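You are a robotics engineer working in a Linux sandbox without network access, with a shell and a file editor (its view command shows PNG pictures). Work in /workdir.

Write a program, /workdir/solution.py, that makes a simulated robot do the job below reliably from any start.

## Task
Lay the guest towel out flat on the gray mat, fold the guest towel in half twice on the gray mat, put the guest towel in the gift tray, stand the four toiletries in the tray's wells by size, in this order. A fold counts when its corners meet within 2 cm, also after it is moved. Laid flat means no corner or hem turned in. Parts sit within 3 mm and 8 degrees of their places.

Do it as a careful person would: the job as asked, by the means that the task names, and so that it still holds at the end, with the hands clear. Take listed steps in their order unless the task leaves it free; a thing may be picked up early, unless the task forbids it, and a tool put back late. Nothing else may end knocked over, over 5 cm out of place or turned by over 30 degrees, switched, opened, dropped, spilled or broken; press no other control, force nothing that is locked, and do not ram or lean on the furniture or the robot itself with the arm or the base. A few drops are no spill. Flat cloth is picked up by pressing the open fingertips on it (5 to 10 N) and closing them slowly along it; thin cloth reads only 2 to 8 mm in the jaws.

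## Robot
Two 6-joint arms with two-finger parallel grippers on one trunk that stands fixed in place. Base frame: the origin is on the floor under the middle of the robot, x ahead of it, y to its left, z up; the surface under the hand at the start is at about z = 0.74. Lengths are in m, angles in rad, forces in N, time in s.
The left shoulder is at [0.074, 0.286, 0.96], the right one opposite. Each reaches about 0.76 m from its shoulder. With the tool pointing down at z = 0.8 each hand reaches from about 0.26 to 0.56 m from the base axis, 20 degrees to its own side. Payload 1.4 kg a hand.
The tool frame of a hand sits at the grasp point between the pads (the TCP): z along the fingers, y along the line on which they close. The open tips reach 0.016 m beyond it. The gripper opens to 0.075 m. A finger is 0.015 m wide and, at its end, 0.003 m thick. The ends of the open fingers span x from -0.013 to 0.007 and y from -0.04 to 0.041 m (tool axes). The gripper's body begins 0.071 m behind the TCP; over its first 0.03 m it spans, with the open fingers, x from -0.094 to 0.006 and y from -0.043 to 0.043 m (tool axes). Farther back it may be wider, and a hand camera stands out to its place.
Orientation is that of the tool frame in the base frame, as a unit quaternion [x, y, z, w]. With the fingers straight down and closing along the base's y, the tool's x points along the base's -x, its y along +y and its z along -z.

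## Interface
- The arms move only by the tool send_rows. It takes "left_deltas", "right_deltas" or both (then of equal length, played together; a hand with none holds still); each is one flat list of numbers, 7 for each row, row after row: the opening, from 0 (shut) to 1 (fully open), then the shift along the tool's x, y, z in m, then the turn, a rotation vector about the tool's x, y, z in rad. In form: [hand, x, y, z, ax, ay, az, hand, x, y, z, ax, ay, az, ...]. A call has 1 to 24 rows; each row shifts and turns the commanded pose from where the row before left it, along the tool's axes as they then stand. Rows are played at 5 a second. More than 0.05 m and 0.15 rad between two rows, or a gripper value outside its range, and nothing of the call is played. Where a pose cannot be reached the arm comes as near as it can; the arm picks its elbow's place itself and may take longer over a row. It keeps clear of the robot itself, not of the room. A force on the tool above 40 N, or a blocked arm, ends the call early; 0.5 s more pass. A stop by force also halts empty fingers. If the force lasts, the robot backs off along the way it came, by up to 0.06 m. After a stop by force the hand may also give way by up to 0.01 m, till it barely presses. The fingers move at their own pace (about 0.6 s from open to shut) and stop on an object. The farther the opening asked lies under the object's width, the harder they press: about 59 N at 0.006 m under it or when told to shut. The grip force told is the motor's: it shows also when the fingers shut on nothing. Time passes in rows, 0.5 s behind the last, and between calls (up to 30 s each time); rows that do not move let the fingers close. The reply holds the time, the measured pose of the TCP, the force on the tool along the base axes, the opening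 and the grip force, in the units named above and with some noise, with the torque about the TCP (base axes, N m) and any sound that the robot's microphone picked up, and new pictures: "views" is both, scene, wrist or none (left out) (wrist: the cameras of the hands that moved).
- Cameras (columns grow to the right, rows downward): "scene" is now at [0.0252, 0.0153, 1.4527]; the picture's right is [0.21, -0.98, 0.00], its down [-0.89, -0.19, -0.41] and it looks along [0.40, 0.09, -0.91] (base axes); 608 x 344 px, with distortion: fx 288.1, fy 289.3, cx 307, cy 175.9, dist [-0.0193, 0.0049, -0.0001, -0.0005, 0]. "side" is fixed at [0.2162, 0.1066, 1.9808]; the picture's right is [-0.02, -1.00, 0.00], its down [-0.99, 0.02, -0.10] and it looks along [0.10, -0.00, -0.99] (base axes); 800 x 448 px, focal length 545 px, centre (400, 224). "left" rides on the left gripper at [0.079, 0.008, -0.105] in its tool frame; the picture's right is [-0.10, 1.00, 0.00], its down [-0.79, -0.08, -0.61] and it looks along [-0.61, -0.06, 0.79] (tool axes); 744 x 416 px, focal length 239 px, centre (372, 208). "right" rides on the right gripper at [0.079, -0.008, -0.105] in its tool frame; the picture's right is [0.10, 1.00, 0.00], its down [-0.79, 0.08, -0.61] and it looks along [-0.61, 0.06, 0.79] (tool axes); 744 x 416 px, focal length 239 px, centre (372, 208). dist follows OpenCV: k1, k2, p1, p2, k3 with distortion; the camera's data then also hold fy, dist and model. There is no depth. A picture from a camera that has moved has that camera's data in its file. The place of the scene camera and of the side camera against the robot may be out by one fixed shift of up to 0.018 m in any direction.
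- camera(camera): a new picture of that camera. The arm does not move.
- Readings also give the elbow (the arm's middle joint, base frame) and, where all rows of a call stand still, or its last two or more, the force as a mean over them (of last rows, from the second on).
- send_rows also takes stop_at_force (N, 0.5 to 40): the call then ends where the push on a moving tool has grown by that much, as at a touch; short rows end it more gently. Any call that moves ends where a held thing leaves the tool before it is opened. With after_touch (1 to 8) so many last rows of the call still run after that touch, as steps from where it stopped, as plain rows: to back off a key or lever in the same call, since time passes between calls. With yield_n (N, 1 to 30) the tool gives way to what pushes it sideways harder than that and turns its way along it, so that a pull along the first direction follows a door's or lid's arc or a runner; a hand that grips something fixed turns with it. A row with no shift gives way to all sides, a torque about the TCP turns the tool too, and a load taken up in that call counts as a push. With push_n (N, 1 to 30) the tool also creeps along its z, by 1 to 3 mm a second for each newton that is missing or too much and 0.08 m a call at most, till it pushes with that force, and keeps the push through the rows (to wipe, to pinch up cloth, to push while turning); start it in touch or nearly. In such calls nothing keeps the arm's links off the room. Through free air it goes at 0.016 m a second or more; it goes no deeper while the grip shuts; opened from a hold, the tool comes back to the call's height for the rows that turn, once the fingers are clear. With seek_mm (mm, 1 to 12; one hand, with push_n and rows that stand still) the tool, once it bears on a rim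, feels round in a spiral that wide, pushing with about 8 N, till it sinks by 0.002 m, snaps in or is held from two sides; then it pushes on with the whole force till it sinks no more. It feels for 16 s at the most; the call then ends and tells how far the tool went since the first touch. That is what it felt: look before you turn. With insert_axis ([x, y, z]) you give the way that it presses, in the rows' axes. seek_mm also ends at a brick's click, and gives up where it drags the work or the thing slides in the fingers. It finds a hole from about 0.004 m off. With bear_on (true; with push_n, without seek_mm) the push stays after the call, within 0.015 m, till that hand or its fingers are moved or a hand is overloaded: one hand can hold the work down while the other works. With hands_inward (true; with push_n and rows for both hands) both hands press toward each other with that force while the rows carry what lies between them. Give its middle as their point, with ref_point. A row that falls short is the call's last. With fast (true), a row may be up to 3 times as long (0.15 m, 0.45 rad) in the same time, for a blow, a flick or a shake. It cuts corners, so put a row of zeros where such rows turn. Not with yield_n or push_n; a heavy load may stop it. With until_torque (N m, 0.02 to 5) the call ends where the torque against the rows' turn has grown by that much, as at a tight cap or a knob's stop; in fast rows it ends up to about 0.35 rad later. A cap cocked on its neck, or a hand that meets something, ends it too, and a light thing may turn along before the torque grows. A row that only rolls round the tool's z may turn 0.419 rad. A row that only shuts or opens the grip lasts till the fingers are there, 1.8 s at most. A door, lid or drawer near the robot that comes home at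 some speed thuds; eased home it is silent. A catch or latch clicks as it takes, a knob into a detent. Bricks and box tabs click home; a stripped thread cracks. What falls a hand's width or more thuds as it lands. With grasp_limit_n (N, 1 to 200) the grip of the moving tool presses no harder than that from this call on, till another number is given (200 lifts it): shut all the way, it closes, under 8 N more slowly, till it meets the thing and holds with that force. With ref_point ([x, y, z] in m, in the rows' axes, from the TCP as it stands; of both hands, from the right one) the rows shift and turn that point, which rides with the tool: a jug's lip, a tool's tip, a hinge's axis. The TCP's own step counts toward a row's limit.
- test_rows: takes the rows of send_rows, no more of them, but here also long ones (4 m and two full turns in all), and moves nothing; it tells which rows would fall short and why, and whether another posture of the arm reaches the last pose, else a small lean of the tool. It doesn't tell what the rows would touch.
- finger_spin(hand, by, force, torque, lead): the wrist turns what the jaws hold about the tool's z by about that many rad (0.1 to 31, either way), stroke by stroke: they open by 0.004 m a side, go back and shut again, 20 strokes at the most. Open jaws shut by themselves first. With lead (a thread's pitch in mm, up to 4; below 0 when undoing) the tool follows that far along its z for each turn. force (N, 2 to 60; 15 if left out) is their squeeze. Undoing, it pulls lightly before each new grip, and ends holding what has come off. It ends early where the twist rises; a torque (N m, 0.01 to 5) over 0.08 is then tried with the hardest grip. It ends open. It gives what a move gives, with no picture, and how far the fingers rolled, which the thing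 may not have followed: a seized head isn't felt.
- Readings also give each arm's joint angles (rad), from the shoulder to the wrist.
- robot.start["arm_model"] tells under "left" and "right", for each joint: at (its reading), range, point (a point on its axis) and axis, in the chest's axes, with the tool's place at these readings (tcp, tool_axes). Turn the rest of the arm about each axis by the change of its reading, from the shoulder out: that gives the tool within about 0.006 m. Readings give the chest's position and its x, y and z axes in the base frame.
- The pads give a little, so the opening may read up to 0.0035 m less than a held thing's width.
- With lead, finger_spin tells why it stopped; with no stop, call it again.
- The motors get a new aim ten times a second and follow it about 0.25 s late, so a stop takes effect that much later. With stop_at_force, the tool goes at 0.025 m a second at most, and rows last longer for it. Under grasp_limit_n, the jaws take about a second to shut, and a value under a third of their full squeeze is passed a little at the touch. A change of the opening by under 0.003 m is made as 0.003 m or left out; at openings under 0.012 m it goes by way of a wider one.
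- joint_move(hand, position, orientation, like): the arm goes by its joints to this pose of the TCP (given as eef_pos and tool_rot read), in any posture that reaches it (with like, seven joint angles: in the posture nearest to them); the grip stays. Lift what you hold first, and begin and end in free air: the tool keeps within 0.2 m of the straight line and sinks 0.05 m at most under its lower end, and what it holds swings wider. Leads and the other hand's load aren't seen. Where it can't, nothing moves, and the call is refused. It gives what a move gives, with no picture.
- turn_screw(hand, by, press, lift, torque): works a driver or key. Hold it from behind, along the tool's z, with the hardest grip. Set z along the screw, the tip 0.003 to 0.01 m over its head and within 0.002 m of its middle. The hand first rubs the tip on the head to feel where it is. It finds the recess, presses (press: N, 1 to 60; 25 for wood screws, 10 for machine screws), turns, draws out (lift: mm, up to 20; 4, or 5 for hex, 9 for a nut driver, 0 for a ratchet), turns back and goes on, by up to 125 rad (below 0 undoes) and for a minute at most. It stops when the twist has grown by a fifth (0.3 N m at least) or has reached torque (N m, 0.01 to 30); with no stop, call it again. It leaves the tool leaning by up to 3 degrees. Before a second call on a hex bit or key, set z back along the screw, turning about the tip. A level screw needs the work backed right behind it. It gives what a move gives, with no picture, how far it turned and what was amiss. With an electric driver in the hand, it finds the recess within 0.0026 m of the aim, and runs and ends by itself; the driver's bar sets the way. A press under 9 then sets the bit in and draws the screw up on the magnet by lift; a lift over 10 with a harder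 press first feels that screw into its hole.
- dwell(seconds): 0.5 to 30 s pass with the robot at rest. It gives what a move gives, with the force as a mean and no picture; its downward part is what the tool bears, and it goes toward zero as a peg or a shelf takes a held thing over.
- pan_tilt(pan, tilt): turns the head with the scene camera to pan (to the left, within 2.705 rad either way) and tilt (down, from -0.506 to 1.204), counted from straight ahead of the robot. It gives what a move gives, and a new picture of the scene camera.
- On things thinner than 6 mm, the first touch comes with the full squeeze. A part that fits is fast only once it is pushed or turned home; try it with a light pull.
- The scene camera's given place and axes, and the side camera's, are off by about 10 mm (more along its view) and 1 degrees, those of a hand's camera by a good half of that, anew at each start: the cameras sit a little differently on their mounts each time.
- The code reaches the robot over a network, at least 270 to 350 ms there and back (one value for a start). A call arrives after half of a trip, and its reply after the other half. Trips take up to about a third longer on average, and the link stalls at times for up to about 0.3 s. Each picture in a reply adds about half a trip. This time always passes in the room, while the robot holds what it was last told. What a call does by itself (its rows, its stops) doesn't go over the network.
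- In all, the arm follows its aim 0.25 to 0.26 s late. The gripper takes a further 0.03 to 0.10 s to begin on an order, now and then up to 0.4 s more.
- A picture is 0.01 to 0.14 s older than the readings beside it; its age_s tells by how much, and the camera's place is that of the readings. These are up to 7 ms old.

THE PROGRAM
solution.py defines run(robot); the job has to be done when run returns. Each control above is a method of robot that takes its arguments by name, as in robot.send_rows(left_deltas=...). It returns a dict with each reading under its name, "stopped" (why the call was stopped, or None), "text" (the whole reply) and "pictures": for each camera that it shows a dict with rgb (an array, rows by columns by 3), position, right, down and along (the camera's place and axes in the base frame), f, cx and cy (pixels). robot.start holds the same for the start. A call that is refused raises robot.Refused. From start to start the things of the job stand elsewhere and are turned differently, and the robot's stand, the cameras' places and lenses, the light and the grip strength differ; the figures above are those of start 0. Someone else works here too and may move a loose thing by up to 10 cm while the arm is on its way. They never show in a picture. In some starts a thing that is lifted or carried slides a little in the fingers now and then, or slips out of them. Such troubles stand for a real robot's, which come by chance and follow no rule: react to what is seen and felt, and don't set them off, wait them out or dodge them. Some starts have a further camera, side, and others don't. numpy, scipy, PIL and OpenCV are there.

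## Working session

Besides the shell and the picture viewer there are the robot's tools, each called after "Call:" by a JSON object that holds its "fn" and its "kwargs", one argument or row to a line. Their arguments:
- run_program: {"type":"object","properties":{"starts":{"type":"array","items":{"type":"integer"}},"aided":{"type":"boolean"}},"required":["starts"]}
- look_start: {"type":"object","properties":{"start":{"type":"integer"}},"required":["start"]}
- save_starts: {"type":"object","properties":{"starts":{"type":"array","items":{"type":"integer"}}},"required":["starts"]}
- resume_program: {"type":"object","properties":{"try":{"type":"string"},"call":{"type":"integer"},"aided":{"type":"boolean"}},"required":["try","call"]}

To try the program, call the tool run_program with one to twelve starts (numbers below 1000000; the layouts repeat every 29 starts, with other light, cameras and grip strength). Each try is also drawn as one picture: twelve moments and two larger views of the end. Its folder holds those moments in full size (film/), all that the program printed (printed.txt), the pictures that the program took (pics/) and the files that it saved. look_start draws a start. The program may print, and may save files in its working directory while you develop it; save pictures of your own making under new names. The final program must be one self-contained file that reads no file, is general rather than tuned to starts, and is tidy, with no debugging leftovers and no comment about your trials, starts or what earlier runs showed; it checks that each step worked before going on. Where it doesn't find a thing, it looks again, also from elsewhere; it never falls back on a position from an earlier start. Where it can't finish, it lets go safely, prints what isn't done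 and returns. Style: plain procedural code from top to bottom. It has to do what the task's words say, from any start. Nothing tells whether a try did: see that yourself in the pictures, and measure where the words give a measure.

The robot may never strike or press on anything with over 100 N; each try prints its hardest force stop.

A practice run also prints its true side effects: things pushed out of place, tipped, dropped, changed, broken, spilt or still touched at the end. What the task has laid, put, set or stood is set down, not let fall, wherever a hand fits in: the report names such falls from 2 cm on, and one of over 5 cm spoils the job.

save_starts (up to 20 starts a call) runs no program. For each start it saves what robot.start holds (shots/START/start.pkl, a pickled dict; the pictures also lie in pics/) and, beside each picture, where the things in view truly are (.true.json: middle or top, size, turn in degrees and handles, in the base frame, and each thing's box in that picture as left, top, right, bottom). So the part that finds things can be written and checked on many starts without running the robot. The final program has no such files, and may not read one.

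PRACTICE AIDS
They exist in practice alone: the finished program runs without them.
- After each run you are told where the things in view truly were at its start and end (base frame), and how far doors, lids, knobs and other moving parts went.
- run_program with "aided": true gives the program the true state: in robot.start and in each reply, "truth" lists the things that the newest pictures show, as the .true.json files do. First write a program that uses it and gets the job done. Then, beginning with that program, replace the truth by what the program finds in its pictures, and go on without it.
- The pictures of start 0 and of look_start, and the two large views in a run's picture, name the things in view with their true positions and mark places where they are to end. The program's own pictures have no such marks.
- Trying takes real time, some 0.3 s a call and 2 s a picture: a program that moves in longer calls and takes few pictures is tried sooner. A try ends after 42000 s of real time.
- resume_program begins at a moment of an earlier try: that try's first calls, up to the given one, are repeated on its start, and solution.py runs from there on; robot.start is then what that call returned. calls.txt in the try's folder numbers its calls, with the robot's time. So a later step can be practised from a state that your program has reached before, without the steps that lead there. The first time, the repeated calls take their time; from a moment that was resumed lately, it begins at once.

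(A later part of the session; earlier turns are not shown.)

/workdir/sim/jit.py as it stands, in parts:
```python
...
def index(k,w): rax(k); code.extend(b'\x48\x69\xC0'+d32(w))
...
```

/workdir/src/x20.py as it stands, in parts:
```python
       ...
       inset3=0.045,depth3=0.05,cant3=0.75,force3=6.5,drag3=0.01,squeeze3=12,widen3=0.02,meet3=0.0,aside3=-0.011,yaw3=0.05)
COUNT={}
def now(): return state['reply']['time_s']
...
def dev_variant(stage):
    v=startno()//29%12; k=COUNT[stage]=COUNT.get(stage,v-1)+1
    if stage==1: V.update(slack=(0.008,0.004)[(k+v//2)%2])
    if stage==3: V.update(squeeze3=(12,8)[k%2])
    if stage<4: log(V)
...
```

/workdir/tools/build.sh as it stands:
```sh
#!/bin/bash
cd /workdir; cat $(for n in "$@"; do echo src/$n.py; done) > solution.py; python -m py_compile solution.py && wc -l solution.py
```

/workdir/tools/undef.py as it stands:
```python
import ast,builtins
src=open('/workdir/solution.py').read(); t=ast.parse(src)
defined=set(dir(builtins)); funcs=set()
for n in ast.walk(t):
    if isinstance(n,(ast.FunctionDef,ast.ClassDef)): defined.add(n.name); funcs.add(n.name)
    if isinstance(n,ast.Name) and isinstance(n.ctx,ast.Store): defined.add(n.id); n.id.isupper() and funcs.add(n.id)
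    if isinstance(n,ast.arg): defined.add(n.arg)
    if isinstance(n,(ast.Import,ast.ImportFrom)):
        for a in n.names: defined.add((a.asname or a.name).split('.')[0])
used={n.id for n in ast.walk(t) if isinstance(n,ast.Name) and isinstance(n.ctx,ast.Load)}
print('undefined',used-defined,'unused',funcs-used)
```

```bash
cd /workdir; cat src/f_hand.py | cut -c1-220
```

```text
# ---------------------------------------------------------------- room for the hands

PLATE_EDGE, PLATE_TOP, PLATE_HALF = 0.16, 0.875, 0.45
SAFE, ROLL = 0.875, 1.95
EASES = np.stack(np.meshgrid([0, 0.12, -0.12, 0.25, -0.25, 0.45, -0.45, 0.7, -0.7], np.arange(-18, 19) * 0.08,
                             np.arange(-18, 19) * 0.08), -1).reshape(-1, 3)


def grip_axes(angles):
    """Tool axes from yaw, cant (the fingers lean along their closing line) and tilt (they lean toward the yaw)."""
    return Rotation.from_euler("ZXY", np.asarray(angles, float) * [1, 1, -1] + [0, 0, np.pi]).as_matrix()


def grip_angles(R):
    yaw, cant, rest = Rotation.from_matrix(R).as_euler("ZXY")
    return np.array([yaw, cant, wrap(np.pi - rest)])


def box_points(low, high, count):
    grid = np.stack(np.meshgrid(*[np.linspace(a, b, n) for a, b, n in zip(low, high, count)], indexing="ij"), -1)
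    return grid[((grid == low) | (grid == high)).any(-1)]


def hand_points(hand, jaw):
    """Points on the fingers, the gripper's body, the camera and the wrist, in the tool frame."""
    along = np.linspace(0.15, 1, 6)[:, None, None]
    base = box_points([-0.06, 0, -0.06], [0.013, 0.026, -0.06], (4, 2, 1))
    tip = np.column_stack([np.interp(base[:, 0], [-0.06, 0.013], [-0.007, 0.007]), base[:, 1] / 8, np.full(len(base), TIP)])
    finger = np.vstack([(tip + along * (base - tip)).reshape(-1, 3), [-0.09, 0.028, -0.06]]) + [0, jaw / 2, 0]
    camera = box_points([-0.012, -0.012, -0.018], [0.018, 0.012, 0.012], (2, 2, 2)) @ turn([0, 0.66, 0])
    camera = np.vstack([camera, np.outer([0.3, 0.6], [-0.09, 0, 0.02])]) + [0.088, 0.009 * SIDE[hand], -0.116]
    ring = at(ray(np.arange(8) * np.pi / 4) * 0.04, 0.0) + WRIST * [1, 1, 0]
    return np.vstack([finger, finger * [1, -1, 1], box_points([-0.097, -0.046, -0.105], [0.009, 0.046, -0.069], (5, 5, 2)),
                      camera, ring - UP * 0.13, ring - UP * 0.17, ring - UP * 0.21])


def clearance(points, without=()):
    """How far points are from the table, the robot's plate and all that stands on the table."""
    x, z = points[..., 0], points[..., 2]
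    gap = np.minimum(z - MAT_TOP, np.maximum(x - PLATE_EDGE, np.maximum(z - PLATE_TOP, np.abs(points[..., 1]) - PLATE_HALF)))
    for name, (pose, half, rounding, top) in state["solids"].items():
        low = z < top + 0.02
        if name not in without and low.any():
            beside = box_distance(in_frame(points[low], pose), half) - rounding - state["berth"] * (rounding > 0)
            gap[low] = np.minimum(gap[low], np.maximum(beside, z[low] - top))
    return gap


def shortfall(hand, tips, axes, jaw=0.0, without=()):
    """By how much fingertip poses miss the arm's reach or the room that the hand needs; zero where they don't."""
    places = tips - axes[..., 2] * TIP
    lack = np.maximum(1 - reach_margin(hand, places, axes) / 0.09, 0)
    tried = np.argsort(lack, kind="stable")[:np.clip((lack == 0).sum(), 12, 300)]
    points = hand_points(hand, jaw)
    room = clearance(places[tried, None] + points @ axes[tried].transpose(0, 2, 1), without)
    lack += 20
    lack[tried] += np.maximum(np.minimum(0.007, (TIP - points[:, 2]) * 0.1) - room, 0).max(-1) / 0.003 - 20
    return np.where(lack < 1e-9, 0.0, lack)


def cheapest(options, cost, lack_of):
    """The cheapest option that lacks nothing, and its cost; failing that, the nearest one, at a cost above 10."""
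    best = None, np.inf
    for part in filter(len, np.split(np.argsort(cost), [1, 40, 300, 1200, 4000])):
        lack = lack_of(options[part])
        price = np.where(lack > 0, 10 + lack + 0.1 * cost[part], cost[part])
        if price.min() < best[1]:
            best = options[part[price.argmin()]], price.min()
        if best[1] < 10:
            break
    return best


def eased(hand, tip, wish, jaw=0.0, without=()):
    """The angles nearest to the wished ones that reach and room allow at a fingertip place, and their cost."""
    yaw = bearing(hand, tip) + np.clip(wrap(wish[0] - bearing(hand, tip)), -ROLL, ROLL)
    options = np.array([yaw, wish[1], wish[2]]) + EASES
    cost = length(EASES * [1.2, 0.45, 1]) + 5 * (np.abs(options[:, 1]) > 1.45)
    return cheapest(options, cost, lambda angles: shortfall(hand, tip, grip_axes(angles), jaw, without))


def tip_step(tip, R, jaw=None, rows=1):
    return step(np.asarray(tip) - R[:, 2] * TIP, R, jaw, rows)


def air_step(hand, tip, wish, jaw=None, rows=1):
    angles = eased(hand, tip, wish, state["jaw"][hand] if jaw is None else jaw)[0]
    return tip_step(tip, grip_axes(angles), jaw, rows)


def aimed_tip(hand):
    p, R = state["aim"][hand]
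    return p + R[:, 2] * TIP


def unwound(hand, tip, angles):
    """The angles with the yaw as the wrist has to turn to it."""
    return np.array([bearing(hand, tip) + wrap(angles[0] - bearing(hand, tip)), angles[1], angles[2]])


def aimed_angles(hand):
    return unwound(hand, aimed_tip(hand), grip_angles(state["aim"][hand][1]))


def sweep(hand, start, end, count):
    """Evenly spaced places from one to another that keep round the arm's own base."""
    run = np.linspace(0, 1, count + 1)
    turned, out = (a + (b - a) * run for a, b in zip(*[(bearing(hand, p), length(p[:2] - arm_base(hand))) for p in (start, end)]))
    return at(arm_base(hand) + ray(turned) * out[:, None], start[2] + (end[2] - start[2]) * run)


def way(hand, tip, wish, jaw=None):
    """A path over everything on the table to a fingertip place."""
    start, first, last = aimed_tip(hand), aimed_angles(hand), unwound(hand, tip, wish)
    near = length(tip[:2] - start[:2]) < 0.04 and abs(last[0] - first[0]) < 0.3
    places = sweep(hand, *(at(p, max(p[2], 0 if near else SAFE)) for p in (start, tip)), 4)
    path = [air_step(hand, place, first + (last - first) * k / 4, jaw if k == 4 else None) for k, place in enumerate(places)]
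    return path + [air_step(hand, tip, wish, jaw)]


def travel(goals, jaw=None, views=None):
    """Take hands to their goals (fingertip place and wished angles) by way of a safe height."""
    rest = [step(rows=3 if views else 1)]
    there = move({h: way(h, np.asarray(tip, float), wish, jaw) + rest for h, (tip, wish) in goals.items()}, 0.09, views)
    for hand in goals:
        (p, R), (sent_p, sent_R) = reading(hand), state["sent"][hand]
        if length(p - sent_p) > 0.014 or length(turn_vector(R @ sent_R.T)) > 0.05:
            state["sent"][hand], state["aim"][hand] = (p, R), measured(hand)
    return there


def park(hands):
    """Take hands out of the way and of the head's view: together, and where that fails, one after the other."""
    for group in [hands] + [[hand] for hand in hands] * 2:
        away = [h for h in group if length(state["aim"][h][0] - PARK[h][0]) > 0.03]
        if away:
            travel({h: (PARK[h][0] - UP * TIP, grip_angles(PARK[h][1])) for h in away}, JAW)


def peek_pose(hand, eye, target):
    """The fingertip place and angles with which a hand's camera shows a target from a place, and their cost."""
    eye = at(eye, max(eye[2], (PLATE_TOP + 0.05) * (eye[0] < PLATE_EDGE + 0.06)))
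    angles = np.stack(np.meshgrid(bearing(hand, eye) + np.linspace(-1.9, 1.9, 27), np.linspace(-0.9, 0.9, 7),
                                  np.linspace(-0.6, 1.0, 17)), -1).reshape(-1, 3)
    axes = grip_axes(angles)
    sight = (target - eye) @ axes
    tips = eye - axes @ [0.079, 0.008 * SIDE[hand], -0.105 - TIP]
    ahead, aside = np.arctan2(-sight[:, 0], sight[:, 2]), np.abs(sight[:, 1] / length(sight))
    cost = 8 * np.maximum(np.abs(ahead - 0.5) - 0.28, 0) + 2 * aside ** 2 + 8 * ramp(ahead, 0.3, 0.45) * np.maximum(aside - 0.08, 0)
    cost += np.abs(angles - aimed_angles(hand) * [1, 0, 0]) @ [0.1, 0.5, 0.2]
    cost += 20 * (tips[:, 2] - np.abs(axes[:, 2, 1]) * JAW / 2 < target[2] + 0.028)
    best, price = cheapest(np.arange(len(cost)), cost, lambda k: shortfall(hand, tips[k], axes[k], JAW))
    return (tips[best], angles[best]), price
```

```bash
cd /workdir; for d in runs/034_*; do awk '/\] uneven/{ if (match($0,/\] uneven \[[^]]*\] [0-9.]+/)) { n=split(substr($0,RSTART,RLENGTH),a," "); o=int(a[n]*100); s=s act o; act=" " } } /\] slack True/{act=" s"} /\] slack False/{act=" +"} /\] anchor/{act=" W"} /\] MISS/{act=act "m"} /\] slide/{if (act==" ") act=" p"} /\] FLAT/{s=s "F" $1 " |"; act=" "} END{print substr(FILENAME,15,4), s}' $d/log.txt; done | cut -c1-260
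```

```text
3849 31 W61 +81 +97F[173] | p28 W55 +60 +98F[576] | p50 W42 +49 W46 +49 W38 +55 +50 +55 W54 +37 p45 +m44 W49
3880 31 W61 +78 +84 +m83 s67 +97 +97F[346] | p26 W30 W48 W45 +92 +94 s62 +98F[897] | p29 W48 +51 +48 +97F[1246] |
3910 31 W62 +81 +97F[165] | 24 W31 W51 +47 +49 W57 +66 +97F[635] | p26 W47 Wm38 +61 +97 +97F[1158] | p50 W40
3941 30 W62 +97F[118] | p26 W28 W34 +65 W48 +54 +96F[619] | p24 W46 +59 p59 +59 +96F[1052] |
3972 30 W55 +86 +96F[173] | p49 W43 +54 +55 +96 +98F[536] | 27 W18 W47 W40 W55 +50 +97F[926] | p26 W50 +47 W71 W43 +44
3973 30 W59 +97F[122] | p27 W27 W24 W42 +82 +78 +83 +81 +97F[735] | p27 W33 +84 +97F[1035] |
4005 31 W71 +82 +97F[168] | p50 W44 +84 +86 s48 +48 +80 W65 +45 +97F[716] | p49 W47 +82 +97F[941] | p25 W52 +63
4041 31 W58 +80 +98F[176] | 49 W43 +43 W45 +54 +40 +60 +59 W42 +57 p58 +41 +45 W51 +43 +98F[1000] | p27 35 p37 W40
4073 30 W59 +76 +96F[154] | p26 W32 +57 +51 p54 +96F[503] | p49 W42 +56 +83 +84 s62 +71 +67 +70 W63 +52 W57 +50 W43 +45
4104 31 W72 W48 +97 +93 s56 W41 +42 W47 +52 +53 +55 W33 +98F[723] | p27 W48 p48 +70 +97F[1002] | p27 W46
4138 31 W63 +m63 +75 +77 +96F[263] | p25 W31 W47 W53 +50 +91 +95 +97F[813] | p50 W49 +36 W40 +44 +91 +97F[1201] |
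4172 31 W61 +77 +97F[158] | p50 W48 +60 +61 W62 +97F[484] | p50 W39 +33 W48 +58 W39 +45 +40 W41 +54 +40 +41 W42 +49
```

```bash
cd /workdir; sed -n 268,348p src/h_cloth.py | cut -c1-200; cat tools/ac2.py | head -30
```

```text
    """Where the flat towel lies best for both hands: the middle of its near hem, and the heading across it."""
    mat, options = state["mat"], []
    near, edges = max(0.014 - MAT[0], 0.255 - mat[0]), box_points([0, -LONG / 2, 0], [SHORT, LONG / 2, 0], (9, 9, 1))[:, :2]
    places = np.array([np.append(from_frame([near, v], mat), mat[2]) for v in np.arange(-0.15, MAT[1] - LONG / 2 - 0.02, 0.01)])
    rooms = np.array([room_around(from_frame(edges, place)).min() for place in places])
    for k in np.nonzero(rooms >= min(0.025, rooms.max()))[0][:8]:
        place = places[k]
        grip = clamp(from_frame([0.0, INSET - LONG / 2], place), ray(place[2]), -1)
        far = turned_over(grip, from_frame([SHORT / 2 + 0.022, -LONG / 2], place), -left_of(ray(mat[2])), INSET + 0.01, DEPTH)
        cost = fit_turn("right", grip) + fit_turn("right", far)
        cost += fit_turn("left", clamp(from_frame([0.09, -LONG / 2], place), left_of(ray(mat[2])), 1, 0.035, 2, 0.15))
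        options.append(cost - 8 * min(rooms[k], 0.045) + 2 * place[1])
    log("place", np.round(options, 2))
    return places[rooms >= min(0.025, rooms.max())][np.argmin(options)]


def depths(rim, cell=0.015):
    """Places on the cloth, and how far within its rim they lie."""
    spots = plan_grid(cell, rim.min(0), rim.max(0)).reshape(-1, 2)
    within = np.array([cv2.pointPolygonTest(rim.astype(np.float32), spot, True) for spot in spots.astype(np.float32).tolist()])
    return spots[within > 0], within[within > 0]


def fetch(rim):
    """Take the towel by a ridge in its middle, lift it clear of everything and hold it over the work place."""
    spots, within = depths(rim)
    walls = clearance(at(spots, FLOOR + 0.009))
    options = []
    for spot in spots[np.argsort(-np.minimum(within, 0.035) - 2 * np.minimum(np.where(walls < 0.009, walls - 0.04, 0), 0) + 0.1 * length(spots - rim.mean(0)))[:6]]:
        for hand in HANDS:
            for inward in ray(bearing(hand, spot) + np.array([0.5, 0.25, 0.75]) * np.pi):
                grip = nip(spot - inward * 0.025, inward, 1, 0.05, ground(spot))
                options.append((fit_turn(hand, grip) + length(spot - arm_base(hand)) + DICE.random(), hand, grip))
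    _, hand, grip = min(options, key=lambda option: option[0])
    log("fetch", _, hand, grip["spot"])
    if take({hand: grip}, rim) and grip_width(hand) < 0.024:
        top, yaw = from_frame([0.14, -0.06], state["place"]), aimed_angles(hand)[0]
        stops = (grip["spot"], 0.08), (grip["spot"], 0.25), (0.8 * grip["spot"] + 0.2 * top, 0.38), (top, 0.38)
        carry({hand: [(at(xy, MAT_TOP + z), (yaw, 0.0, 3.2 * max(z - 0.11, 0))) for xy, z in stops]}, 0.03)


def corner_clamp(tip, onward, side, inset=INSET, depth=DEPTH):
    """A grip on the hem that runs on from a tip, or on the one that runs back from it."""
    along = tip["on"] if onward else tip["back"]
    grip = clamp(tip["at"] + along * inset, left_of(along) * (1 if onward else -1), side, depth, play=0.45)
    return {**grip, "inset": inset, "corner": tip["at"], "onward": onward}


def free_corner(rim, shown, place, pull, chance):
    """A grip for the left hand on what looks most like a free corner; chance varies the choice.

    A pull above zero favours corners near a place, one below zero those far from it."""
    options = []
    for tip in tips(rim, shown):
        looks = 0.8 * abs(tip["angle"] - 1.57) + pull * length(tip["at"] - place) - 2 * (pull > 0) + 3 * tip["at"][0] + chance * DICE.random()
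        for side in (1, -1):
            grip = corner_clamp(tip, False, side)
            options.append((looks + 0.3 * fit_turn("left", grip) + 0.3 * (side > 0), grip))
    cost, grip = min(options, key=lambda option: option[0], default=(np.inf, None))
    return grip if cost < 1.5 + chance else None


def anchor_for(middle):
    """Where a swung corner is best put down: well away from the heap, on its near right, and handy for the right hand."""
    place = state["place"]
    spots = from_frame(plan_grid(0.015, (0.0, -LONG / 2 - 0.06), (0.11, 0.0)).reshape(-1, 2), place)
    far, room = length(spots - middle), room_around(spots)
    cost = 6 * np.abs(spots[:, 0] - middle[0] + 0.09) + 30 * np.maximum(0.295 - far, 0) + 1.5 * np.maximum(far - 0.32, 0)
    cost += 15 * np.maximum(0.045 - room, 0) + 10 * (room < 0.025) + 6 * np.maximum(length(spots - arm_base("right")) - 0.54, 0)
    best = np.argsort(cost)[:8]
    cost = cost[best] + [0.6 * fit_turn("right", clamp(spot + [0.0, INSET], ray(place[2]), -1)) for spot in spots[best]]
    return np.append(spots[best[cost.argmin()]], place[2] + 0.2)


def swing(grip, middle, low):
    """Open the heap by the held corner, which ends within the right hand's reach; returns where, or None.

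    Low, the corner peels the heap open over its far side; otherwise the towel is hung up and trailed out."""
    top = from_frame([0.13, LONG / 2 + 0.07], state["place"])
    anchor = anchor_for(middle if low else top)
    end = landing(from_frame([INSET, 0.0], anchor), left_of(ray(anchor[2])), -grip["side"] if low else 1, play=0.9)
# ac2.py KIND out.png: before/after plan views of flattening actions (tmp/acts.pkl, tmp/looks2.pkl)
import sys; sys.path.insert(0,'/workdir/tools')
from lk import *
A=pickle.load(open('/workdir/tmp/acts.pkl','rb')); ims,labs=[],[]; by={(o['run'][-4:],o['t']):o for o in L}
for a in A:
    s=''.join(sorted(a['at'].get('l','-')+a['at'].get('r','-')))
    if a['kind']=='spread' and eval(sys.argv[1]):
        o,p=by.get((a['run'],a['t'])),by.get((a['run'],a['t']+a['dt']))
        if o and p:
            ims+=[plan(o),plan(p)]; labs+=['%s %d l%s r%s %.2f'%(a['run'],a['t'],a['at']['l'],a['at']['r'],a['op']),'-> %.2f stage %s'%(a['after'],a['span'])]
k=int(sys.argv[3]) if len(sys.argv)>3 else 0
print(len(ims)//2); montage(ims[k*2:k*2+48],sys.argv[2],8,1.0,labels=labs[k*2:k*2+48])
```

```bash
cd /workdir; python tools/cl.py 032 033 034 | cut -c1-170 | head -70
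```

```text
3132 371 fold2       len 19.1 wid 14.7 x [ 0.  -0.4 -0.3 -1.4] y [-1.2 -0.7 -0.1  0. ] outer 18.4 inner 18.7 low 13.8 up 14.7 span 1.9
3132 426 after tray  len 20.2 wid 14.2 x [-0.   0.  -0.1 -1.4] y [-2.6 -1.5 -0.9  0. ] outer 19.4 inner 20.1 low 12.1 up 13.7 span 3.0
3132 488 after feel  len 2022.0 wid 1424.0 x [-0.   0.  -0.2 -1.4] y [-2.9 -1.6 -1.1  0. ] outer 2021.3 inner 2021.9 low 1421.7 up 1423.4 span 3.2
3195 876 fold2       len 19.8 wid 15.1 x [-1.7 -2.   0.  -0.3] y [-1.6 -1.7 -0.8  0. ] outer 18.8 inner 18.8 low 13.5 up 14.7 span 2.3
3195 900 after slide len 19.9 wid 15.1 x [-1.7 -2.   0.  -0.4] y [-1.5 -1.6 -0.7  0. ] outer 18.8 inner 18.9 low 13.6 up 14.8 span 2.3
3227 278 fold2       len 18.8 wid 14.4 x [-0.2 -0.6  0.  -0.7] y [-0.9 -0.7 -0.2  0. ] outer 18.3 inner 18.5 low 13.7 up 14.3 span 1.0
3227 301 after slide len 18.8 wid 14.4 x [-0.3 -0.6  0.  -0.9] y [-0.8 -0.7 -0.2  0. ] outer 18.2 inner 18.5 low 13.7 up 14.3 span 1.0
3227 346 after tray  len 19.7 wid 13.8 x [-0.8 -0.1  0.  -0.5] y [-2.  -1.1 -0.6  0. ] outer 19.1 inner 19.7 low 12.2 up 13.5 span 2.1
3227 409 after feel  len 1984.0 wid 1384.0 x [-0.8 -0.2  0.  -0.7] y [-2.4 -1.4 -0.8  0. ] outer 1983.2 inner 1983.9 low 1382.1 up 1383.6 span 2.4
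3258 871 fold2       len 19.1 wid 14.9 x [ 0.  -1.1 -0.8 -1.4] y [-1.5 -2.4 -1.1  0. ] outer 18.4 inner 18.2 low 13.0 up 14.4 span 2.4
3258 897 after slide len 19.4 wid 14.1 x [ 0.  -1.  -0.8 -1.2] y [-1.4 -2.2 -0.9  0. ] outer 18.8 inner 18.5 low 12.3 up 13.6 span 2.2
3258 942 after tray  len 19.6 wid 15.5 x [-1.  -0.3  0.  -0.7] y [-2.5 -3.7 -2.1  0. ] outer 18.8 inner 19.5 low 12.4 up 14.5 span 3.7
3258 988 after feel  len 1960.0 wid 1554.0 x [-2.2 -0.1  0.  -0.2] y [-2.4 -3.9 -2.   0. ] outer 1958.8 inner 1959.9 low 1550.8 up 1553.0 span 3.9
3290 260 fold2       len 19.8 wid 14.6 x [-2.8 -3.6  0.  -0. ] y [-1.3 -1.3 -0.1  0. ] outer 18.4 inner 18.0 low 13.3 up 14.6 span 3.8
3321 933 fold2       len 18.8 wid 14.2 x [-0.2 -1.   0.  -3.9] y [ 0.  -0.4 -1.6 -0.1] outer 16.7 inner 18.3 low 14.0 up 13.3 span 4.2
3352 226 fold2       len 19.4 wid 15.3 x [-1.4 -1.9 -0.   0. ] y [-2.2 -1.9 -0.2  0. ] outer 18.7 inner 18.5 low 13.2 up 15.2 span 2.7
3352 278 after tray  len 21.1 wid 14.4 x [-1.9 -2.5  0.  -0. ] y [-2.  -2.3 -0.3  0. ] outer 20.2 inner 19.9 low 12.3 up 14.3 span 3.4
3352 343 after feel  len 2102.0 wid 1442.0 x [-2.  -2.6 -0.3  0. ] y [-2.3 -2.6 -0.5  0. ] outer 2101.0 inner 2100.5 low 1439.6 up 1441.7 span 3.7
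3384 265 fold2       len 18.7 wid 14.6 x [-0.1 -0.2  0.  -0.7] y [-1.5 -1.8 -0.4  0. ] outer 18.3 inner 18.6 low 13.0 up 14.4 span 1.8
3384 320 after tray  len 20.0 wid 14.1 x [-1.3 -0.3 -0.2  0. ] y [-1.7 -2.  -0.6  0. ] outer 19.4 inner 19.7 low 12.3 up 13.8 span 2.1
3384 382 after feel  len 1936.0 wid 1410.0 x [-0.9 -0.4  0.  -0.2] y [-1.9 -2.4 -0.8  0. ] outer 1935.5 inner 1935.8 low 1407.8 up 1409.6 span 2.4
3384 913 fold2       len 18.5 wid 14.4 x [ 0.  -0.6 -0.1 -0.5] y [-1.5 -1.4 -1.   0. ] outer 18.2 inner 18.1 low 13.0 up 14.0 span 1.6
3384 968 after tray  len 21.2 wid 14.6 x [-1.2 -1.   0.  -0.3] y [-3.1 -2.3 -1.5  0. ] outer 20.5 inner 20.7 low 11.9 up 13.8 span 3.2
3384 1035 after feel  len 2092.0 wid 1400.0 x [-1.6 -1.4  0.  -0.3] y [-3.2 -2.5 -1.5  0. ] outer 2091.1 inner 2091.3 low 1397.1 up 1399.3 span 3.5
3415 272 fold2       len 18.6 wid 14.4 x [-0.4 -1.   0.  -0.9] y [-0.6 -1.6 -1.6  0. ] outer 17.9 inner 18.1 low 13.3 up 13.6 span 1.8
3415 323 after tray  len 20.3 wid 14.6 x [-1.  -0.7  0.  -0.6] y [-1.6 -2.3 -2.3  0. ] outer 19.5 inner 20.0 low 12.6 up 13.4 span 2.4
3415 388 after feel  len 2052.0 wid 1440.0 x [-1.4 -1.   0.  -0.7] y [-2.2 -2.8 -2.6  0. ] outer 2051.0 inner 2051.5 low 1437.5 up 1438.7 span 2.8
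3447 711 fold2       len 18.9 wid 14.4 x [-0.5 -0.5  0.  -0.7] y [-0.7 -1.5 -0.6  0. ] outer 18.3 inner 18.7 low 13.3 up 14.1 span 1.5
3447 738 after slide len 19.0 wid 14.1 x [-0.3 -0.4  0.  -0.7] y [-0.5 -1.3 -0.5  0. ] outer 18.5 inner 18.8 low 13.3 up 13.9 span 1.3
3447 781 after tray  len 19.9 wid 15.6 x [-1.3 -0.2  0.  -1.1] y [-0.6 -2.  -1.1  0. ] outer 18.6 inner 19.8 low 14.3 up 15.0 span 2.2
3447 829 after feel  len 1986.0 wid 1556.0 x [-1.2 -0.2  0.  -1.1] y [-0.7 -2.1 -1.2  0. ] outer 1984.8 inner 1985.9 low 1554.6 up 1555.4 span 2.3
3478 587 fold2       len 18.9 wid 14.1 x [-0.5 -0.7  0.  -1.1] y [-0.4 -1.6 -0.9  0. ] outer 18.1 inner 18.6 low 13.1 up 13.7 span 1.6
```

```bash
cd /workdir; python - <<'E'
s=open('src/x20.py').read()
a=s.index('V=dict('); b=s.index('COUNT={}')
s=s[:a]+'''V=dict(limit=6000,end=950,brush=0.024,slack=0.004,glide=0.003,flap1=dict(left=0.036,right=0.037),width1=0.138,meet1=0.025,
       squeeze=5.5,across2=-0.009,short2=0.012,meet2=0.036,
       inset3=0.03,depth3=0.06,cant3=0.75,force3=6.5,drag3=0.01,squeeze3=10,widen3=0.02,meet3=0.0,aside3=-0.011,yaw3=0.05)
'''+s[b:]
s=s.replace("V.update(slack=(0.008,0.004)[(k+v//2)%2])","V.update(slack=(0.004,-0.002)[(k+v//2)%2])")
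s=s.replace("V.update(squeeze3=(12,8)[k%2])","V.update(depth3=(0.06,0.06,0.05)[k%3],inset3=(0.03,0.04,0.03)[k%3])")
open('src/x21.py','w').write(s)
E
tools/build.sh a_base b_move c_see d_survey e_tray f_hand g_towel h_cloth i_fold j_things k_wells l_main dev x21; python tools/undef.py; cp -r src tmp/src_035; python -c "
L=[2,5,7,8,9,11,14,17,19,22,23,26]
print([4176+29*v+l for v,l in enumerate(L)])"
```

```text
2695 solution.py
undefined {'trouble'} unused {'next_job', '__init__', '__getattr__', 'restore', 'rec', 'note'}
[4178, 4210, 4241, 4271, 4301, 4332, 4364, 4396, 4427, 4459, 4489, 4521]
```

Call:
{"fn": "run_program", "kwargs": {
  "starts": [4178,4210,4241,4271,4301,4332,4364,4396,4427,4459,4489,4521],
  "aided": true
}}

```text
start 4178: the program ran to its end; ended at 981 s after 376 calls; force stops 0; side effects: none; picture: runs/035_start4178/film.png
truly, at the start (base frame, m): guest towel middle [0.443, 0.432, 0.761], its own corners [[0.403, 0.538, 0.743], [0.375, 0.381, 0.743], [0.344, 0.329, 0.743], [0.457, 0.526, 0.787]], 31% lying open; gray mat top [0.421, 0.24, 0.74], turned -90.0 degrees; gift tray top [0.454, 0.001, 0.755], turned -93.0 degrees; gift tray middle [0.453, -0.035, 0.762], turned -93.0 degrees; hand cream pot middle [0.286, -0.009, 0.774], turned -93.0 degrees; rose oil vial middle [0.271, -0.156, 0.785], turned -179.0 degrees; bath salts tube middle [0.29, 0.071, 0.779], turned -93.0 degrees; balm stick middle [0.275, -0.064, 0.783], turned -49.0 degrees; black prep board middle [0.413, -0.033, 0.745], turned -93.0 degrees
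truly, at the end (base frame, m): guest towel middle [0.368, 0.35, 0.744], its own corners [[0.421, 0.538, 0.743], [0.231, 0.525, 0.75], [0.262, 0.155, 0.753], [0.445, 0.167, 0.743]], 88% lying open; gray mat top [0.421, 0.24, 0.74], turned -90.0 degrees; gift tray top [0.455, 0.001, 0.755], turned -93.0 degrees; gift tray middle [0.453, -0.035, 0.762], turned -93.0 degrees; hand cream pot middle [0.286, -0.009, 0.774], turned -93.0 degrees; rose oil vial middle [0.272, -0.156, 0.785], turned -180.0 degrees; bath salts tube middle [0.29, 0.071, 0.779], turned -93.0 degrees; balm stick middle [0.275, -0.064, 0.783], turned -49.0 degrees
Not done: the towel isn't folded and in the tray, and the toiletries aren't in their wells

start 4210: the program ran to its end; ended at 962 s after 376 calls; force stops 0; side effects: none; picture: runs/035_start4210/film.png
truly, at the start (base frame, m): guest towel middle [0.443, 0.482, 0.761], its own corners [[0.403, 0.588, 0.743], [0.375, 0.432, 0.743], [0.344, 0.379, 0.743], [0.457, 0.576, 0.787]], 31% lying open; gray mat top [0.421, 0.29, 0.74], turned -90.0 degrees; gift tray top [0.447, 0.031, 0.755], turned -90.0 degrees; gift tray middle [0.447, -0.005, 0.762], turned -90.0 degrees; hand cream pot middle [0.279, 0.012, 0.774], turned -90.0 degrees; rose oil vial middle [0.28, -0.114, 0.785], turned -90.0 degrees; bath salts tube middle [0.279, 0.092, 0.779], turned -90.0 degrees; balm stick middle [0.28, -0.056, 0.783], turned -90.0 degrees; black prep board middle [0.407, -0.005, 0.745], turned -90.0 degrees
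truly, at the end (base frame, m): guest towel middle [0.34, 0.348, 0.752], its own corners [[0.44, 0.36, 0.75], [0.254, 0.51, 0.748], [0.351, 0.216, 0.749], [0.261, 0.174, 0.76]], 46% lying open; gray mat top [0.421, 0.29, 0.74], turned -90.0 degrees; gift tray top [0.447, 0.031, 0.755], turned -90.0 degrees; gift tray middle [0.447, -0.005, 0.762], turned -90.0 degrees; hand cream pot middle [0.279, 0.012, 0.774], turned -90.0 degrees; rose oil vial middle [0.28, -0.114, 0.785], turned -90.0 degrees; bath salts tube middle [0.279, 0.092, 0.779], turned -90.0 degrees; balm stick middle [0.28, -0.056, 0.783], turned -90.0 degrees
Not done: the towel isn't folded and in the tray, and the toiletries aren't in their wells

start 4241: the program ran to its end; ended at 968 s after 388 calls; force stops 0; side effects: none; picture: runs/035_start4241/film.png
truly, at the start (base frame, m): guest towel middle [0.393, 0.382, 0.761], its own corners [[0.353, 0.488, 0.743], [0.325, 0.331, 0.743], [0.294, 0.279, 0.743], [0.407, 0.476, 0.787]], 31% lying open; gray mat top [0.371, 0.19, 0.74], turned -90.0 degrees; gift tray top [0.401, -0.074, 0.755], turned -90.0 degrees; gift tray middle [0.401, -0.11, 0.762], turned -90.0 degrees; hand cream pot middle [0.233, -0.092, 0.774], turned -90.0 degrees; rose oil vial middle [0.233, -0.218, 0.785], turned -90.0 degrees; bath salts tube middle [0.233, -0.012, 0.779], turned -90.0 degrees; balm stick middle [0.233, -0.16, 0.783], turned -90.0 degrees; black prep board middle [0.361, -0.11, 0.745], turned -90.0 degrees
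truly, at the end (base frame, m): guest towel middle [0.425, -0.073, 0.772], its own corners [[0.32, -0.113, 0.76], [0.332, -0.11, 0.758], [0.331, -0.111, 0.782], [0.321, -0.114, 0.767]], 25% lying open; gray mat top [0.371, 0.19, 0.74], turned -90.0 degrees; gift tray top [0.401, -0.074, 0.755], turned -90.0 degrees; gift tray middle [0.401, -0.11, 0.762], turned -90.0 degrees; hand cream pot middle [0.233, -0.092, 0.774], turned -90.0 degrees; rose oil vial middle [0.233, -0.218, 0.785], turned -90.0 degrees; bath salts tube middle [0.233, -0.012, 0.779], turned -90.0 degrees; balm stick middle [0.233, -0.16, 0.783], turned -90.0 degrees; black prep board middle [0.361, -0.11, 0.745], turned -90.0 degrees
Not done: the towel isn't folded and in the tray, and the toiletries aren't in their wells

start 4271: the program ran to its end; ended at 45 s after 21 calls; force stops 0; side effects: none; picture: runs/035_start4271/film.png
truly, at the start (base frame, m): guest towel middle [0.393, 0.482, 0.761], its own corners [[0.353, 0.588, 0.743], [0.325, 0.432, 0.743], [0.294, 0.379, 0.743], [0.407, 0.576, 0.787]], 31% lying open; gray mat top [0.371, 0.29, 0.74], turned -90.0 degrees; gift tray top [0.401, 0.026, 0.755], turned -90.0 degrees; gift tray middle [0.401, -0.01, 0.762], turned -90.0 degrees; hand cream pot middle [0.233, 0.008, 0.774], turned -90.0 degrees; rose oil vial middle [0.233, -0.118, 0.785], turned -90.0 degrees; bath salts tube middle [0.233, 0.088, 0.779], turned -90.0 degrees; balm stick middle [0.233, -0.06, 0.783], turned -90.0 degrees; black prep board middle [0.361, -0.01, 0.745], turned -90.0 degrees
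truly, at the end (base frame, m): guest towel middle [0.393, 0.482, 0.761], its own corners [[0.353, 0.588, 0.743], [0.325, 0.432, 0.743], [0.294, 0.379, 0.743], [0.407, 0.576, 0.787]], 31% lying open; gray mat top [0.371, 0.29, 0.74], turned -90.0 degrees; gift tray top [0.401, 0.026, 0.755], turned -90.0 degrees; gift tray middle [0.401, -0.01, 0.762], turned -90.0 degrees; hand cream pot middle [0.233, 0.008, 0.774], turned -90.0 degrees; rose oil vial middle [0.233, -0.118, 0.785], turned -90.0 degrees; bath salts tube middle [0.233, 0.088, 0.779], turned -90.0 degrees; balm stick middle [0.233, -0.06, 0.783], turned -90.0 degrees
Not done: the mat or the tray wasn't found, so nothing is done

start 4301: the program ran to its end; ended at 1006 s after 397 calls; force stops 0; side effects: none; picture: runs/035_start4301/film.png
truly, at the start (base frame, m): guest towel middle [0.393, 0.382, 0.761], its own corners [[0.353, 0.488, 0.743], [0.325, 0.331, 0.743], [0.294, 0.279, 0.743], [0.407, 0.476, 0.787]], 31% lying open; gray mat top [0.371, 0.19, 0.74], turned -90.0 degrees; gift tray top [0.401, -0.074, 0.755], turned -90.0 degrees; gift tray middle [0.401, -0.11, 0.762], turned -90.0 degrees; hand cream pot middle [0.233, -0.092, 0.774], turned -90.0 degrees; rose oil vial middle [0.233, -0.218, 0.785], turned -90.0 degrees; bath salts tube middle [0.233, -0.012, 0.779], turned -90.0 degrees; balm stick middle [0.249, -0.165, 0.783], turned -114.0 degrees; black prep board middle [0.361, -0.11, 0.745], turned -90.0 degrees
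truly, at the end (base frame, m): guest towel middle [0.32, 0.253, 0.746], its own corners [[0.239, 0.465, 0.743], [0.453, 0.406, 0.743], [0.384, 0.04, 0.743], [0.317, 0.132, 0.743]], 71% lying open; gray mat top [0.371, 0.19, 0.74], turned -90.0 degrees; gift tray top [0.401, -0.074, 0.755], turned -90.0 degrees; gift tray middle [0.401, -0.11, 0.762], turned -90.0 degrees; hand cream pot middle [0.233, -0.092, 0.774], turned -90.0 degrees; rose oil vial middle [0.233, -0.218, 0.785], turned -90.0 degrees; bath salts tube middle [0.233, -0.012, 0.779], turned -90.0 degrees; balm stick middle [0.249, -0.165, 0.783], turned -114.0 degrees; black prep board middle [0.361, -0.11, 0.745], turned -90.0 degrees
Not done: the towel isn't folded and in the tray, and the toiletries aren't in their wells

start 4332: the program ran to its end; ended at 994 s after 387 calls; force stops 0; side effects: none; picture: runs/035_start4332/film.png
truly, at the start (base frame, m): guest towel middle [0.493, 0.432, 0.761], its own corners [[0.453, 0.538, 0.743], [0.425, 0.381, 0.743], [0.394, 0.329, 0.743], [0.507, 0.526, 0.787]], 31% lying open; gray mat top [0.471, 0.24, 0.74], turned -90.0 degrees; gift tray top [0.501, -0.024, 0.755], turned -90.0 degrees; gift tray middle [0.501, -0.06, 0.762], turned -90.0 degrees; hand cream pot middle [0.333, -0.042, 0.774], turned -90.0 degrees; rose oil vial middle [0.333, -0.168, 0.785], turned -90.0 degrees; bath salts tube middle [0.343, 0.068, 0.779], turned -117.0 degrees; balm stick middle [0.334, -0.094, 0.783], turned 22.0 degrees; black prep board middle [0.461, -0.06, 0.745], turned -90.0 degrees
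truly, at the end (base frame, m): guest towel middle [0.319, 0.337, 0.748], its own corners [[0.486, 0.4, 0.747], [0.29, 0.55, 0.747], [0.233, 0.327, 0.686], [0.264, 0.128, 0.743]], 60% lying open; gray mat top [0.471, 0.24, 0.74], turned -90.0 degrees; gift tray top [0.501, -0.024, 0.755], turned -90.0 degrees; gift tray middle [0.501, -0.06, 0.762], turned -90.0 degrees; hand cream pot middle [0.333, -0.042, 0.774], turned -90.0 degrees; rose oil vial middle [0.333, -0.168, 0.785], turned -90.0 degrees; bath salts tube middle [0.343, 0.068, 0.779], turned -117.0 degrees; balm stick middle [0.334, -0.094, 0.783], turned 22.0 degrees
Not done: the towel isn't folded and in the tray, and the toiletries aren't in their wells

start 4364: the program ran to its end; ended at 1000 s after 382 calls; force stops 1, the hardest at 46 N; side effects: none; picture: runs/035_start4364/film.png
truly, at the start (base frame, m): guest towel middle [0.443, 0.482, 0.761], its own corners [[0.403, 0.588, 0.743], [0.375, 0.431, 0.743], [0.344, 0.379, 0.743], [0.457, 0.576, 0.787]], 31% lying open; gray mat top [0.421, 0.29, 0.74], turned -90.0 degrees; gift tray top [0.451, 0.026, 0.755], turned -90.0 degrees; gift tray middle [0.451, -0.01, 0.762], turned -90.0 degrees; hand cream pot middle [0.292, 0.015, 0.774], turned -178.0 degrees; rose oil vial middle [0.297, -0.131, 0.785], turned -155.0 degrees; bath salts tube middle [0.283, 0.088, 0.779], turned -90.0 degrees; balm stick middle [0.3, -0.06, 0.783], turned 150.0 degrees; black prep board middle [0.411, -0.01, 0.745], turned -90.0 degrees
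truly, at the end (base frame, m): guest towel middle [0.315, 0.384, 0.746], its own corners [[0.266, 0.153, 0.752], [0.408, 0.313, 0.743], [0.264, 0.614, 0.744], [0.452, 0.45, 0.743]], 61% lying open; gray mat top [0.421, 0.29, 0.74], turned -90.0 degrees; gift tray top [0.451, 0.026, 0.755], turned -90.0 degrees; gift tray middle [0.451, -0.01, 0.762], turned -90.0 degrees; hand cream pot middle [0.292, 0.015, 0.774], turned -178.0 degrees; rose oil vial middle [0.297, -0.131, 0.785], turned -155.0 degrees; bath salts tube middle [0.283, 0.088, 0.779], turned -90.0 degrees; balm stick middle [0.3, -0.06, 0.783], turned 150.0 degrees
Not done: the towel isn't folded and in the tray, and the toiletries aren't in their wells

start 4396: the program ran to its end; ended at 962 s after 373 calls; force stops 0; side effects: none; picture: runs/035_start4396/film.png
truly, at the start (base frame, m): guest towel middle [0.493, 0.432, 0.761], its own corners [[0.453, 0.538, 0.743], [0.425, 0.381, 0.743], [0.394, 0.329, 0.743], [0.507, 0.526, 0.787]], 31% lying open; gray mat top [0.471, 0.24, 0.74], turned -90.0 degrees; gift tray top [0.494, -0.022, 0.755], turned -90.0 degrees; gift tray middle [0.494, -0.058, 0.762], turned -90.0 degrees; hand cream pot middle [0.326, -0.04, 0.774], turned -90.0 degrees; rose oil vial middle [0.343, -0.172, 0.785], turned 101.0 degrees; bath salts tube middle [0.326, 0.04, 0.779], turned -90.0 degrees; balm stick middle [0.327, -0.108, 0.783], turned -90.0 degrees; black prep board middle [0.454, -0.058, 0.745], turned -90.0 degrees
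truly, at the end (base frame, m): guest towel middle [0.328, 0.279, 0.75], its own corners [[0.367, 0.259, 0.744], [0.223, 0.16, 0.737], [0.462, 0.318, 0.743], [0.27, 0.483, 0.744]], 48% lying open; gray mat top [0.471, 0.24, 0.74], turned -90.0 degrees; gift tray top [0.494, -0.022, 0.755], turned -90.0 degrees; gift tray middle [0.495, -0.058, 0.762], turned -90.0 degrees; hand cream pot middle [0.326, -0.04, 0.774], turned -90.0 degrees; rose oil vial middle [0.343, -0.172, 0.785], turned 101.0 degrees; bath salts tube middle [0.326, 0.04, 0.779], turned -90.0 degrees; balm stick middle [0.327, -0.108, 0.783], turned -90.0 degrees
Not done: the towel isn't folded and in the tray, and the toiletries aren't in their wells

start 4427: the program ran to its end; ended at 995 s after 392 calls; force stops 0; side effects: none; picture: runs/035_start4427/film.png
truly, at the start (base frame, m): guest towel middle [0.493, 0.432, 0.761], its own corners [[0.453, 0.538, 0.743], [0.425, 0.381, 0.743], [0.394, 0.329, 0.743], [0.507, 0.526, 0.787]], 31% lying open; gray mat top [0.471, 0.24, 0.74], turned -90.0 degrees; gift tray top [0.494, -0.005, 0.755], turned -89.0 degrees; gift tray middle [0.494, -0.041, 0.762], turned -89.0 degrees; hand cream pot middle [0.326, -0.026, 0.774], turned -89.0 degrees; rose oil vial middle [0.328, -0.152, 0.785], turned -89.0 degrees; bath salts tube middle [0.325, 0.054, 0.779], turned -89.0 degrees; balm stick middle [0.327, -0.079, 0.783], turned 152.0 degrees; black prep board middle [0.454, -0.042, 0.745], turned -89.0 degrees
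truly, at the end (base frame, m): guest towel middle [0.514, -0.005, 0.771], its own corners [[0.413, -0.036, 0.759], [0.426, -0.042, 0.758], [0.414, -0.056, 0.774], [0.413, -0.055, 0.764]], 26% lying open; gray mat top [0.471, 0.24, 0.74], turned -90.0 degrees; gift tray top [0.494, -0.005, 0.755], turned -89.0 degrees; gift tray middle [0.495, -0.041, 0.762], turned -89.0 degrees; hand cream pot middle [0.326, -0.026, 0.774], turned -89.0 degrees; rose oil vial middle [0.328, -0.152, 0.785], turned -89.0 degrees; bath salts tube middle [0.325, 0.054, 0.779], turned -89.0 degrees; balm stick middle [0.327, -0.079, 0.783], turned 152.0 degrees
Not done: the towel isn't folded and in the tray, and the toiletries aren't in their wells

start 4459: the program ran to its end; ended at 997 s after 400 calls; force stops 0; side effects: none; picture: runs/035_start4459/film.png
truly, at the start (base frame, m): guest towel middle [0.443, 0.332, 0.761], its own corners [[0.403, 0.438, 0.743], [0.375, 0.281, 0.743], [0.344, 0.229, 0.743], [0.457, 0.426, 0.787]], 31% lying open; gray mat top [0.421, 0.14, 0.74], turned -90.0 degrees; gift tray top [0.531, -0.049, 0.755], turned -90.0 degrees; gift tray middle [0.531, -0.085, 0.762], turned -90.0 degrees; hand cream pot middle [0.29, -0.138, 0.774], turned -89.0 degrees; rose oil vial middle [0.292, -0.264, 0.785], turned -89.0 degrees; bath salts tube middle [0.292, -0.035, 0.779], turned 78.0 degrees; balm stick middle [0.291, -0.206, 0.783], turned -89.0 degrees; black prep board middle [0.418, -0.154, 0.745], turned -89.0 degrees
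truly, at the end (base frame, m): guest towel middle [0.561, -0.047, 0.772], its own corners [[0.495, -0.09, 0.758], [0.465, -0.087, 0.759], [0.459, -0.092, 0.778], [0.462, -0.09, 0.789]], 26% lying open; gray mat top [0.421, 0.14, 0.74], turned -90.0 degrees; gift tray top [0.531, -0.049, 0.755], turned -90.0 degrees; gift tray middle [0.531, -0.085, 0.762], turned -90.0 degrees; hand cream pot middle [0.29, -0.138, 0.774], turned -89.0 degrees; rose oil vial middle [0.292, -0.264, 0.785], turned -89.0 degrees; bath salts tube middle [0.292, -0.035, 0.779], turned 78.0 degrees; balm stick middle [0.291, -0.206, 0.783], turned -89.0 degrees; black prep board middle [0.418, -0.154, 0.745], turned -89.0 degrees
Not done: the towel isn't folded and in the tray, and the toiletries aren't in their wells

start 4489: the program ran to its end; ended at 968 s after 372 calls; force stops 0; side effects: none; picture: runs/035_start4489/film.png
truly, at the start (base frame, m): guest towel middle [0.393, 0.432, 0.761], its own corners [[0.353, 0.538, 0.743], [0.325, 0.381, 0.743], [0.294, 0.329, 0.743], [0.407, 0.526, 0.787]], 31% lying open; gray mat top [0.371, 0.24, 0.74], turned -90.0 degrees; gift tray top [0.401, -0.024, 0.755], turned -90.0 degrees; gift tray middle [0.401, -0.06, 0.762], turned -90.0 degrees; hand cream pot middle [0.233, -0.042, 0.774], turned -90.0 degrees; rose oil vial middle [0.233, -0.168, 0.785], turned -90.0 degrees; bath salts tube middle [0.233, 0.038, 0.779], turned -90.0 degrees; balm stick middle [0.247, -0.125, 0.783], turned -118.0 degrees; black prep board middle [0.361, -0.06, 0.745], turned -90.0 degrees
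truly, at the end (base frame, m): guest towel middle [0.33, 0.289, 0.748], its own corners [[0.349, 0.099, 0.743], [0.348, 0.149, 0.754], [0.271, 0.504, 0.767], [0.487, 0.412, 0.751]], 67% lying open; gray mat top [0.371, 0.24, 0.74], turned -90.0 degrees; gift tray top [0.401, -0.024, 0.755], turned -90.0 degrees; gift tray middle [0.401, -0.06, 0.762], turned -90.0 degrees; hand cream pot middle [0.233, -0.042, 0.774], turned -90.0 degrees; rose oil vial middle [0.233, -0.168, 0.785], turned -90.0 degrees; bath salts tube middle [0.233, 0.038, 0.779], turned -90.0 degrees; balm stick middle [0.247, -0.125, 0.783], turned -118.0 degrees
Not done: the towel isn't folded and in the tray, and the toiletries aren't in their wells

start 4521: the program ran to its end; ended at 999 s after 386 calls; force stops 0; side effects: none; picture: runs/035_start4521/film.png
truly, at the start (base frame, m): guest towel middle [0.443, 0.432, 0.761], its own corners [[0.403, 0.538, 0.743], [0.375, 0.382, 0.743], [0.344, 0.329, 0.743], [0.457, 0.526, 0.787]], 31% lying open; gray mat top [0.421, 0.24, 0.74], turned -90.0 degrees; gift tray top [0.451, -0.024, 0.755], turned -90.0 degrees; gift tray middle [0.451, -0.06, 0.762], turned -90.0 degrees; hand cream pot middle [0.283, -0.042, 0.774], turned -90.0 degrees; rose oil vial middle [0.283, -0.168, 0.785], turned -90.0 degrees; bath salts tube middle [0.299, 0.071, 0.779], turned 93.0 degrees; balm stick middle [0.283, -0.11, 0.783], turned -90.0 degrees; black prep board middle [0.411, -0.06, 0.745], turned -90.0 degrees
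truly, at the end (base frame, m): guest towel middle [0.369, 0.35, 0.745], its own corners [[0.48, 0.188, 0.743], [0.291, 0.223, 0.743], [0.252, 0.529, 0.743], [0.502, 0.521, 0.743]], 84% lying open; gray mat top [0.421, 0.24, 0.74], turned -90.0 degrees; gift tray top [0.451, -0.024, 0.755], turned -90.0 degrees; gift tray middle [0.451, -0.06, 0.762], turned -90.0 degrees; hand cream pot middle [0.283, -0.042, 0.774], turned -90.0 degrees; rose oil vial middle [0.283, -0.168, 0.785], turned -90.0 degrees; bath salts tube middle [0.299, 0.071, 0.779], turned 93.0 degrees; balm stick middle [0.283, -0.11, 0.783], turned -90.0 degrees
Not done: the towel isn't folded and in the tray, and the toiletries aren't in their wells
```

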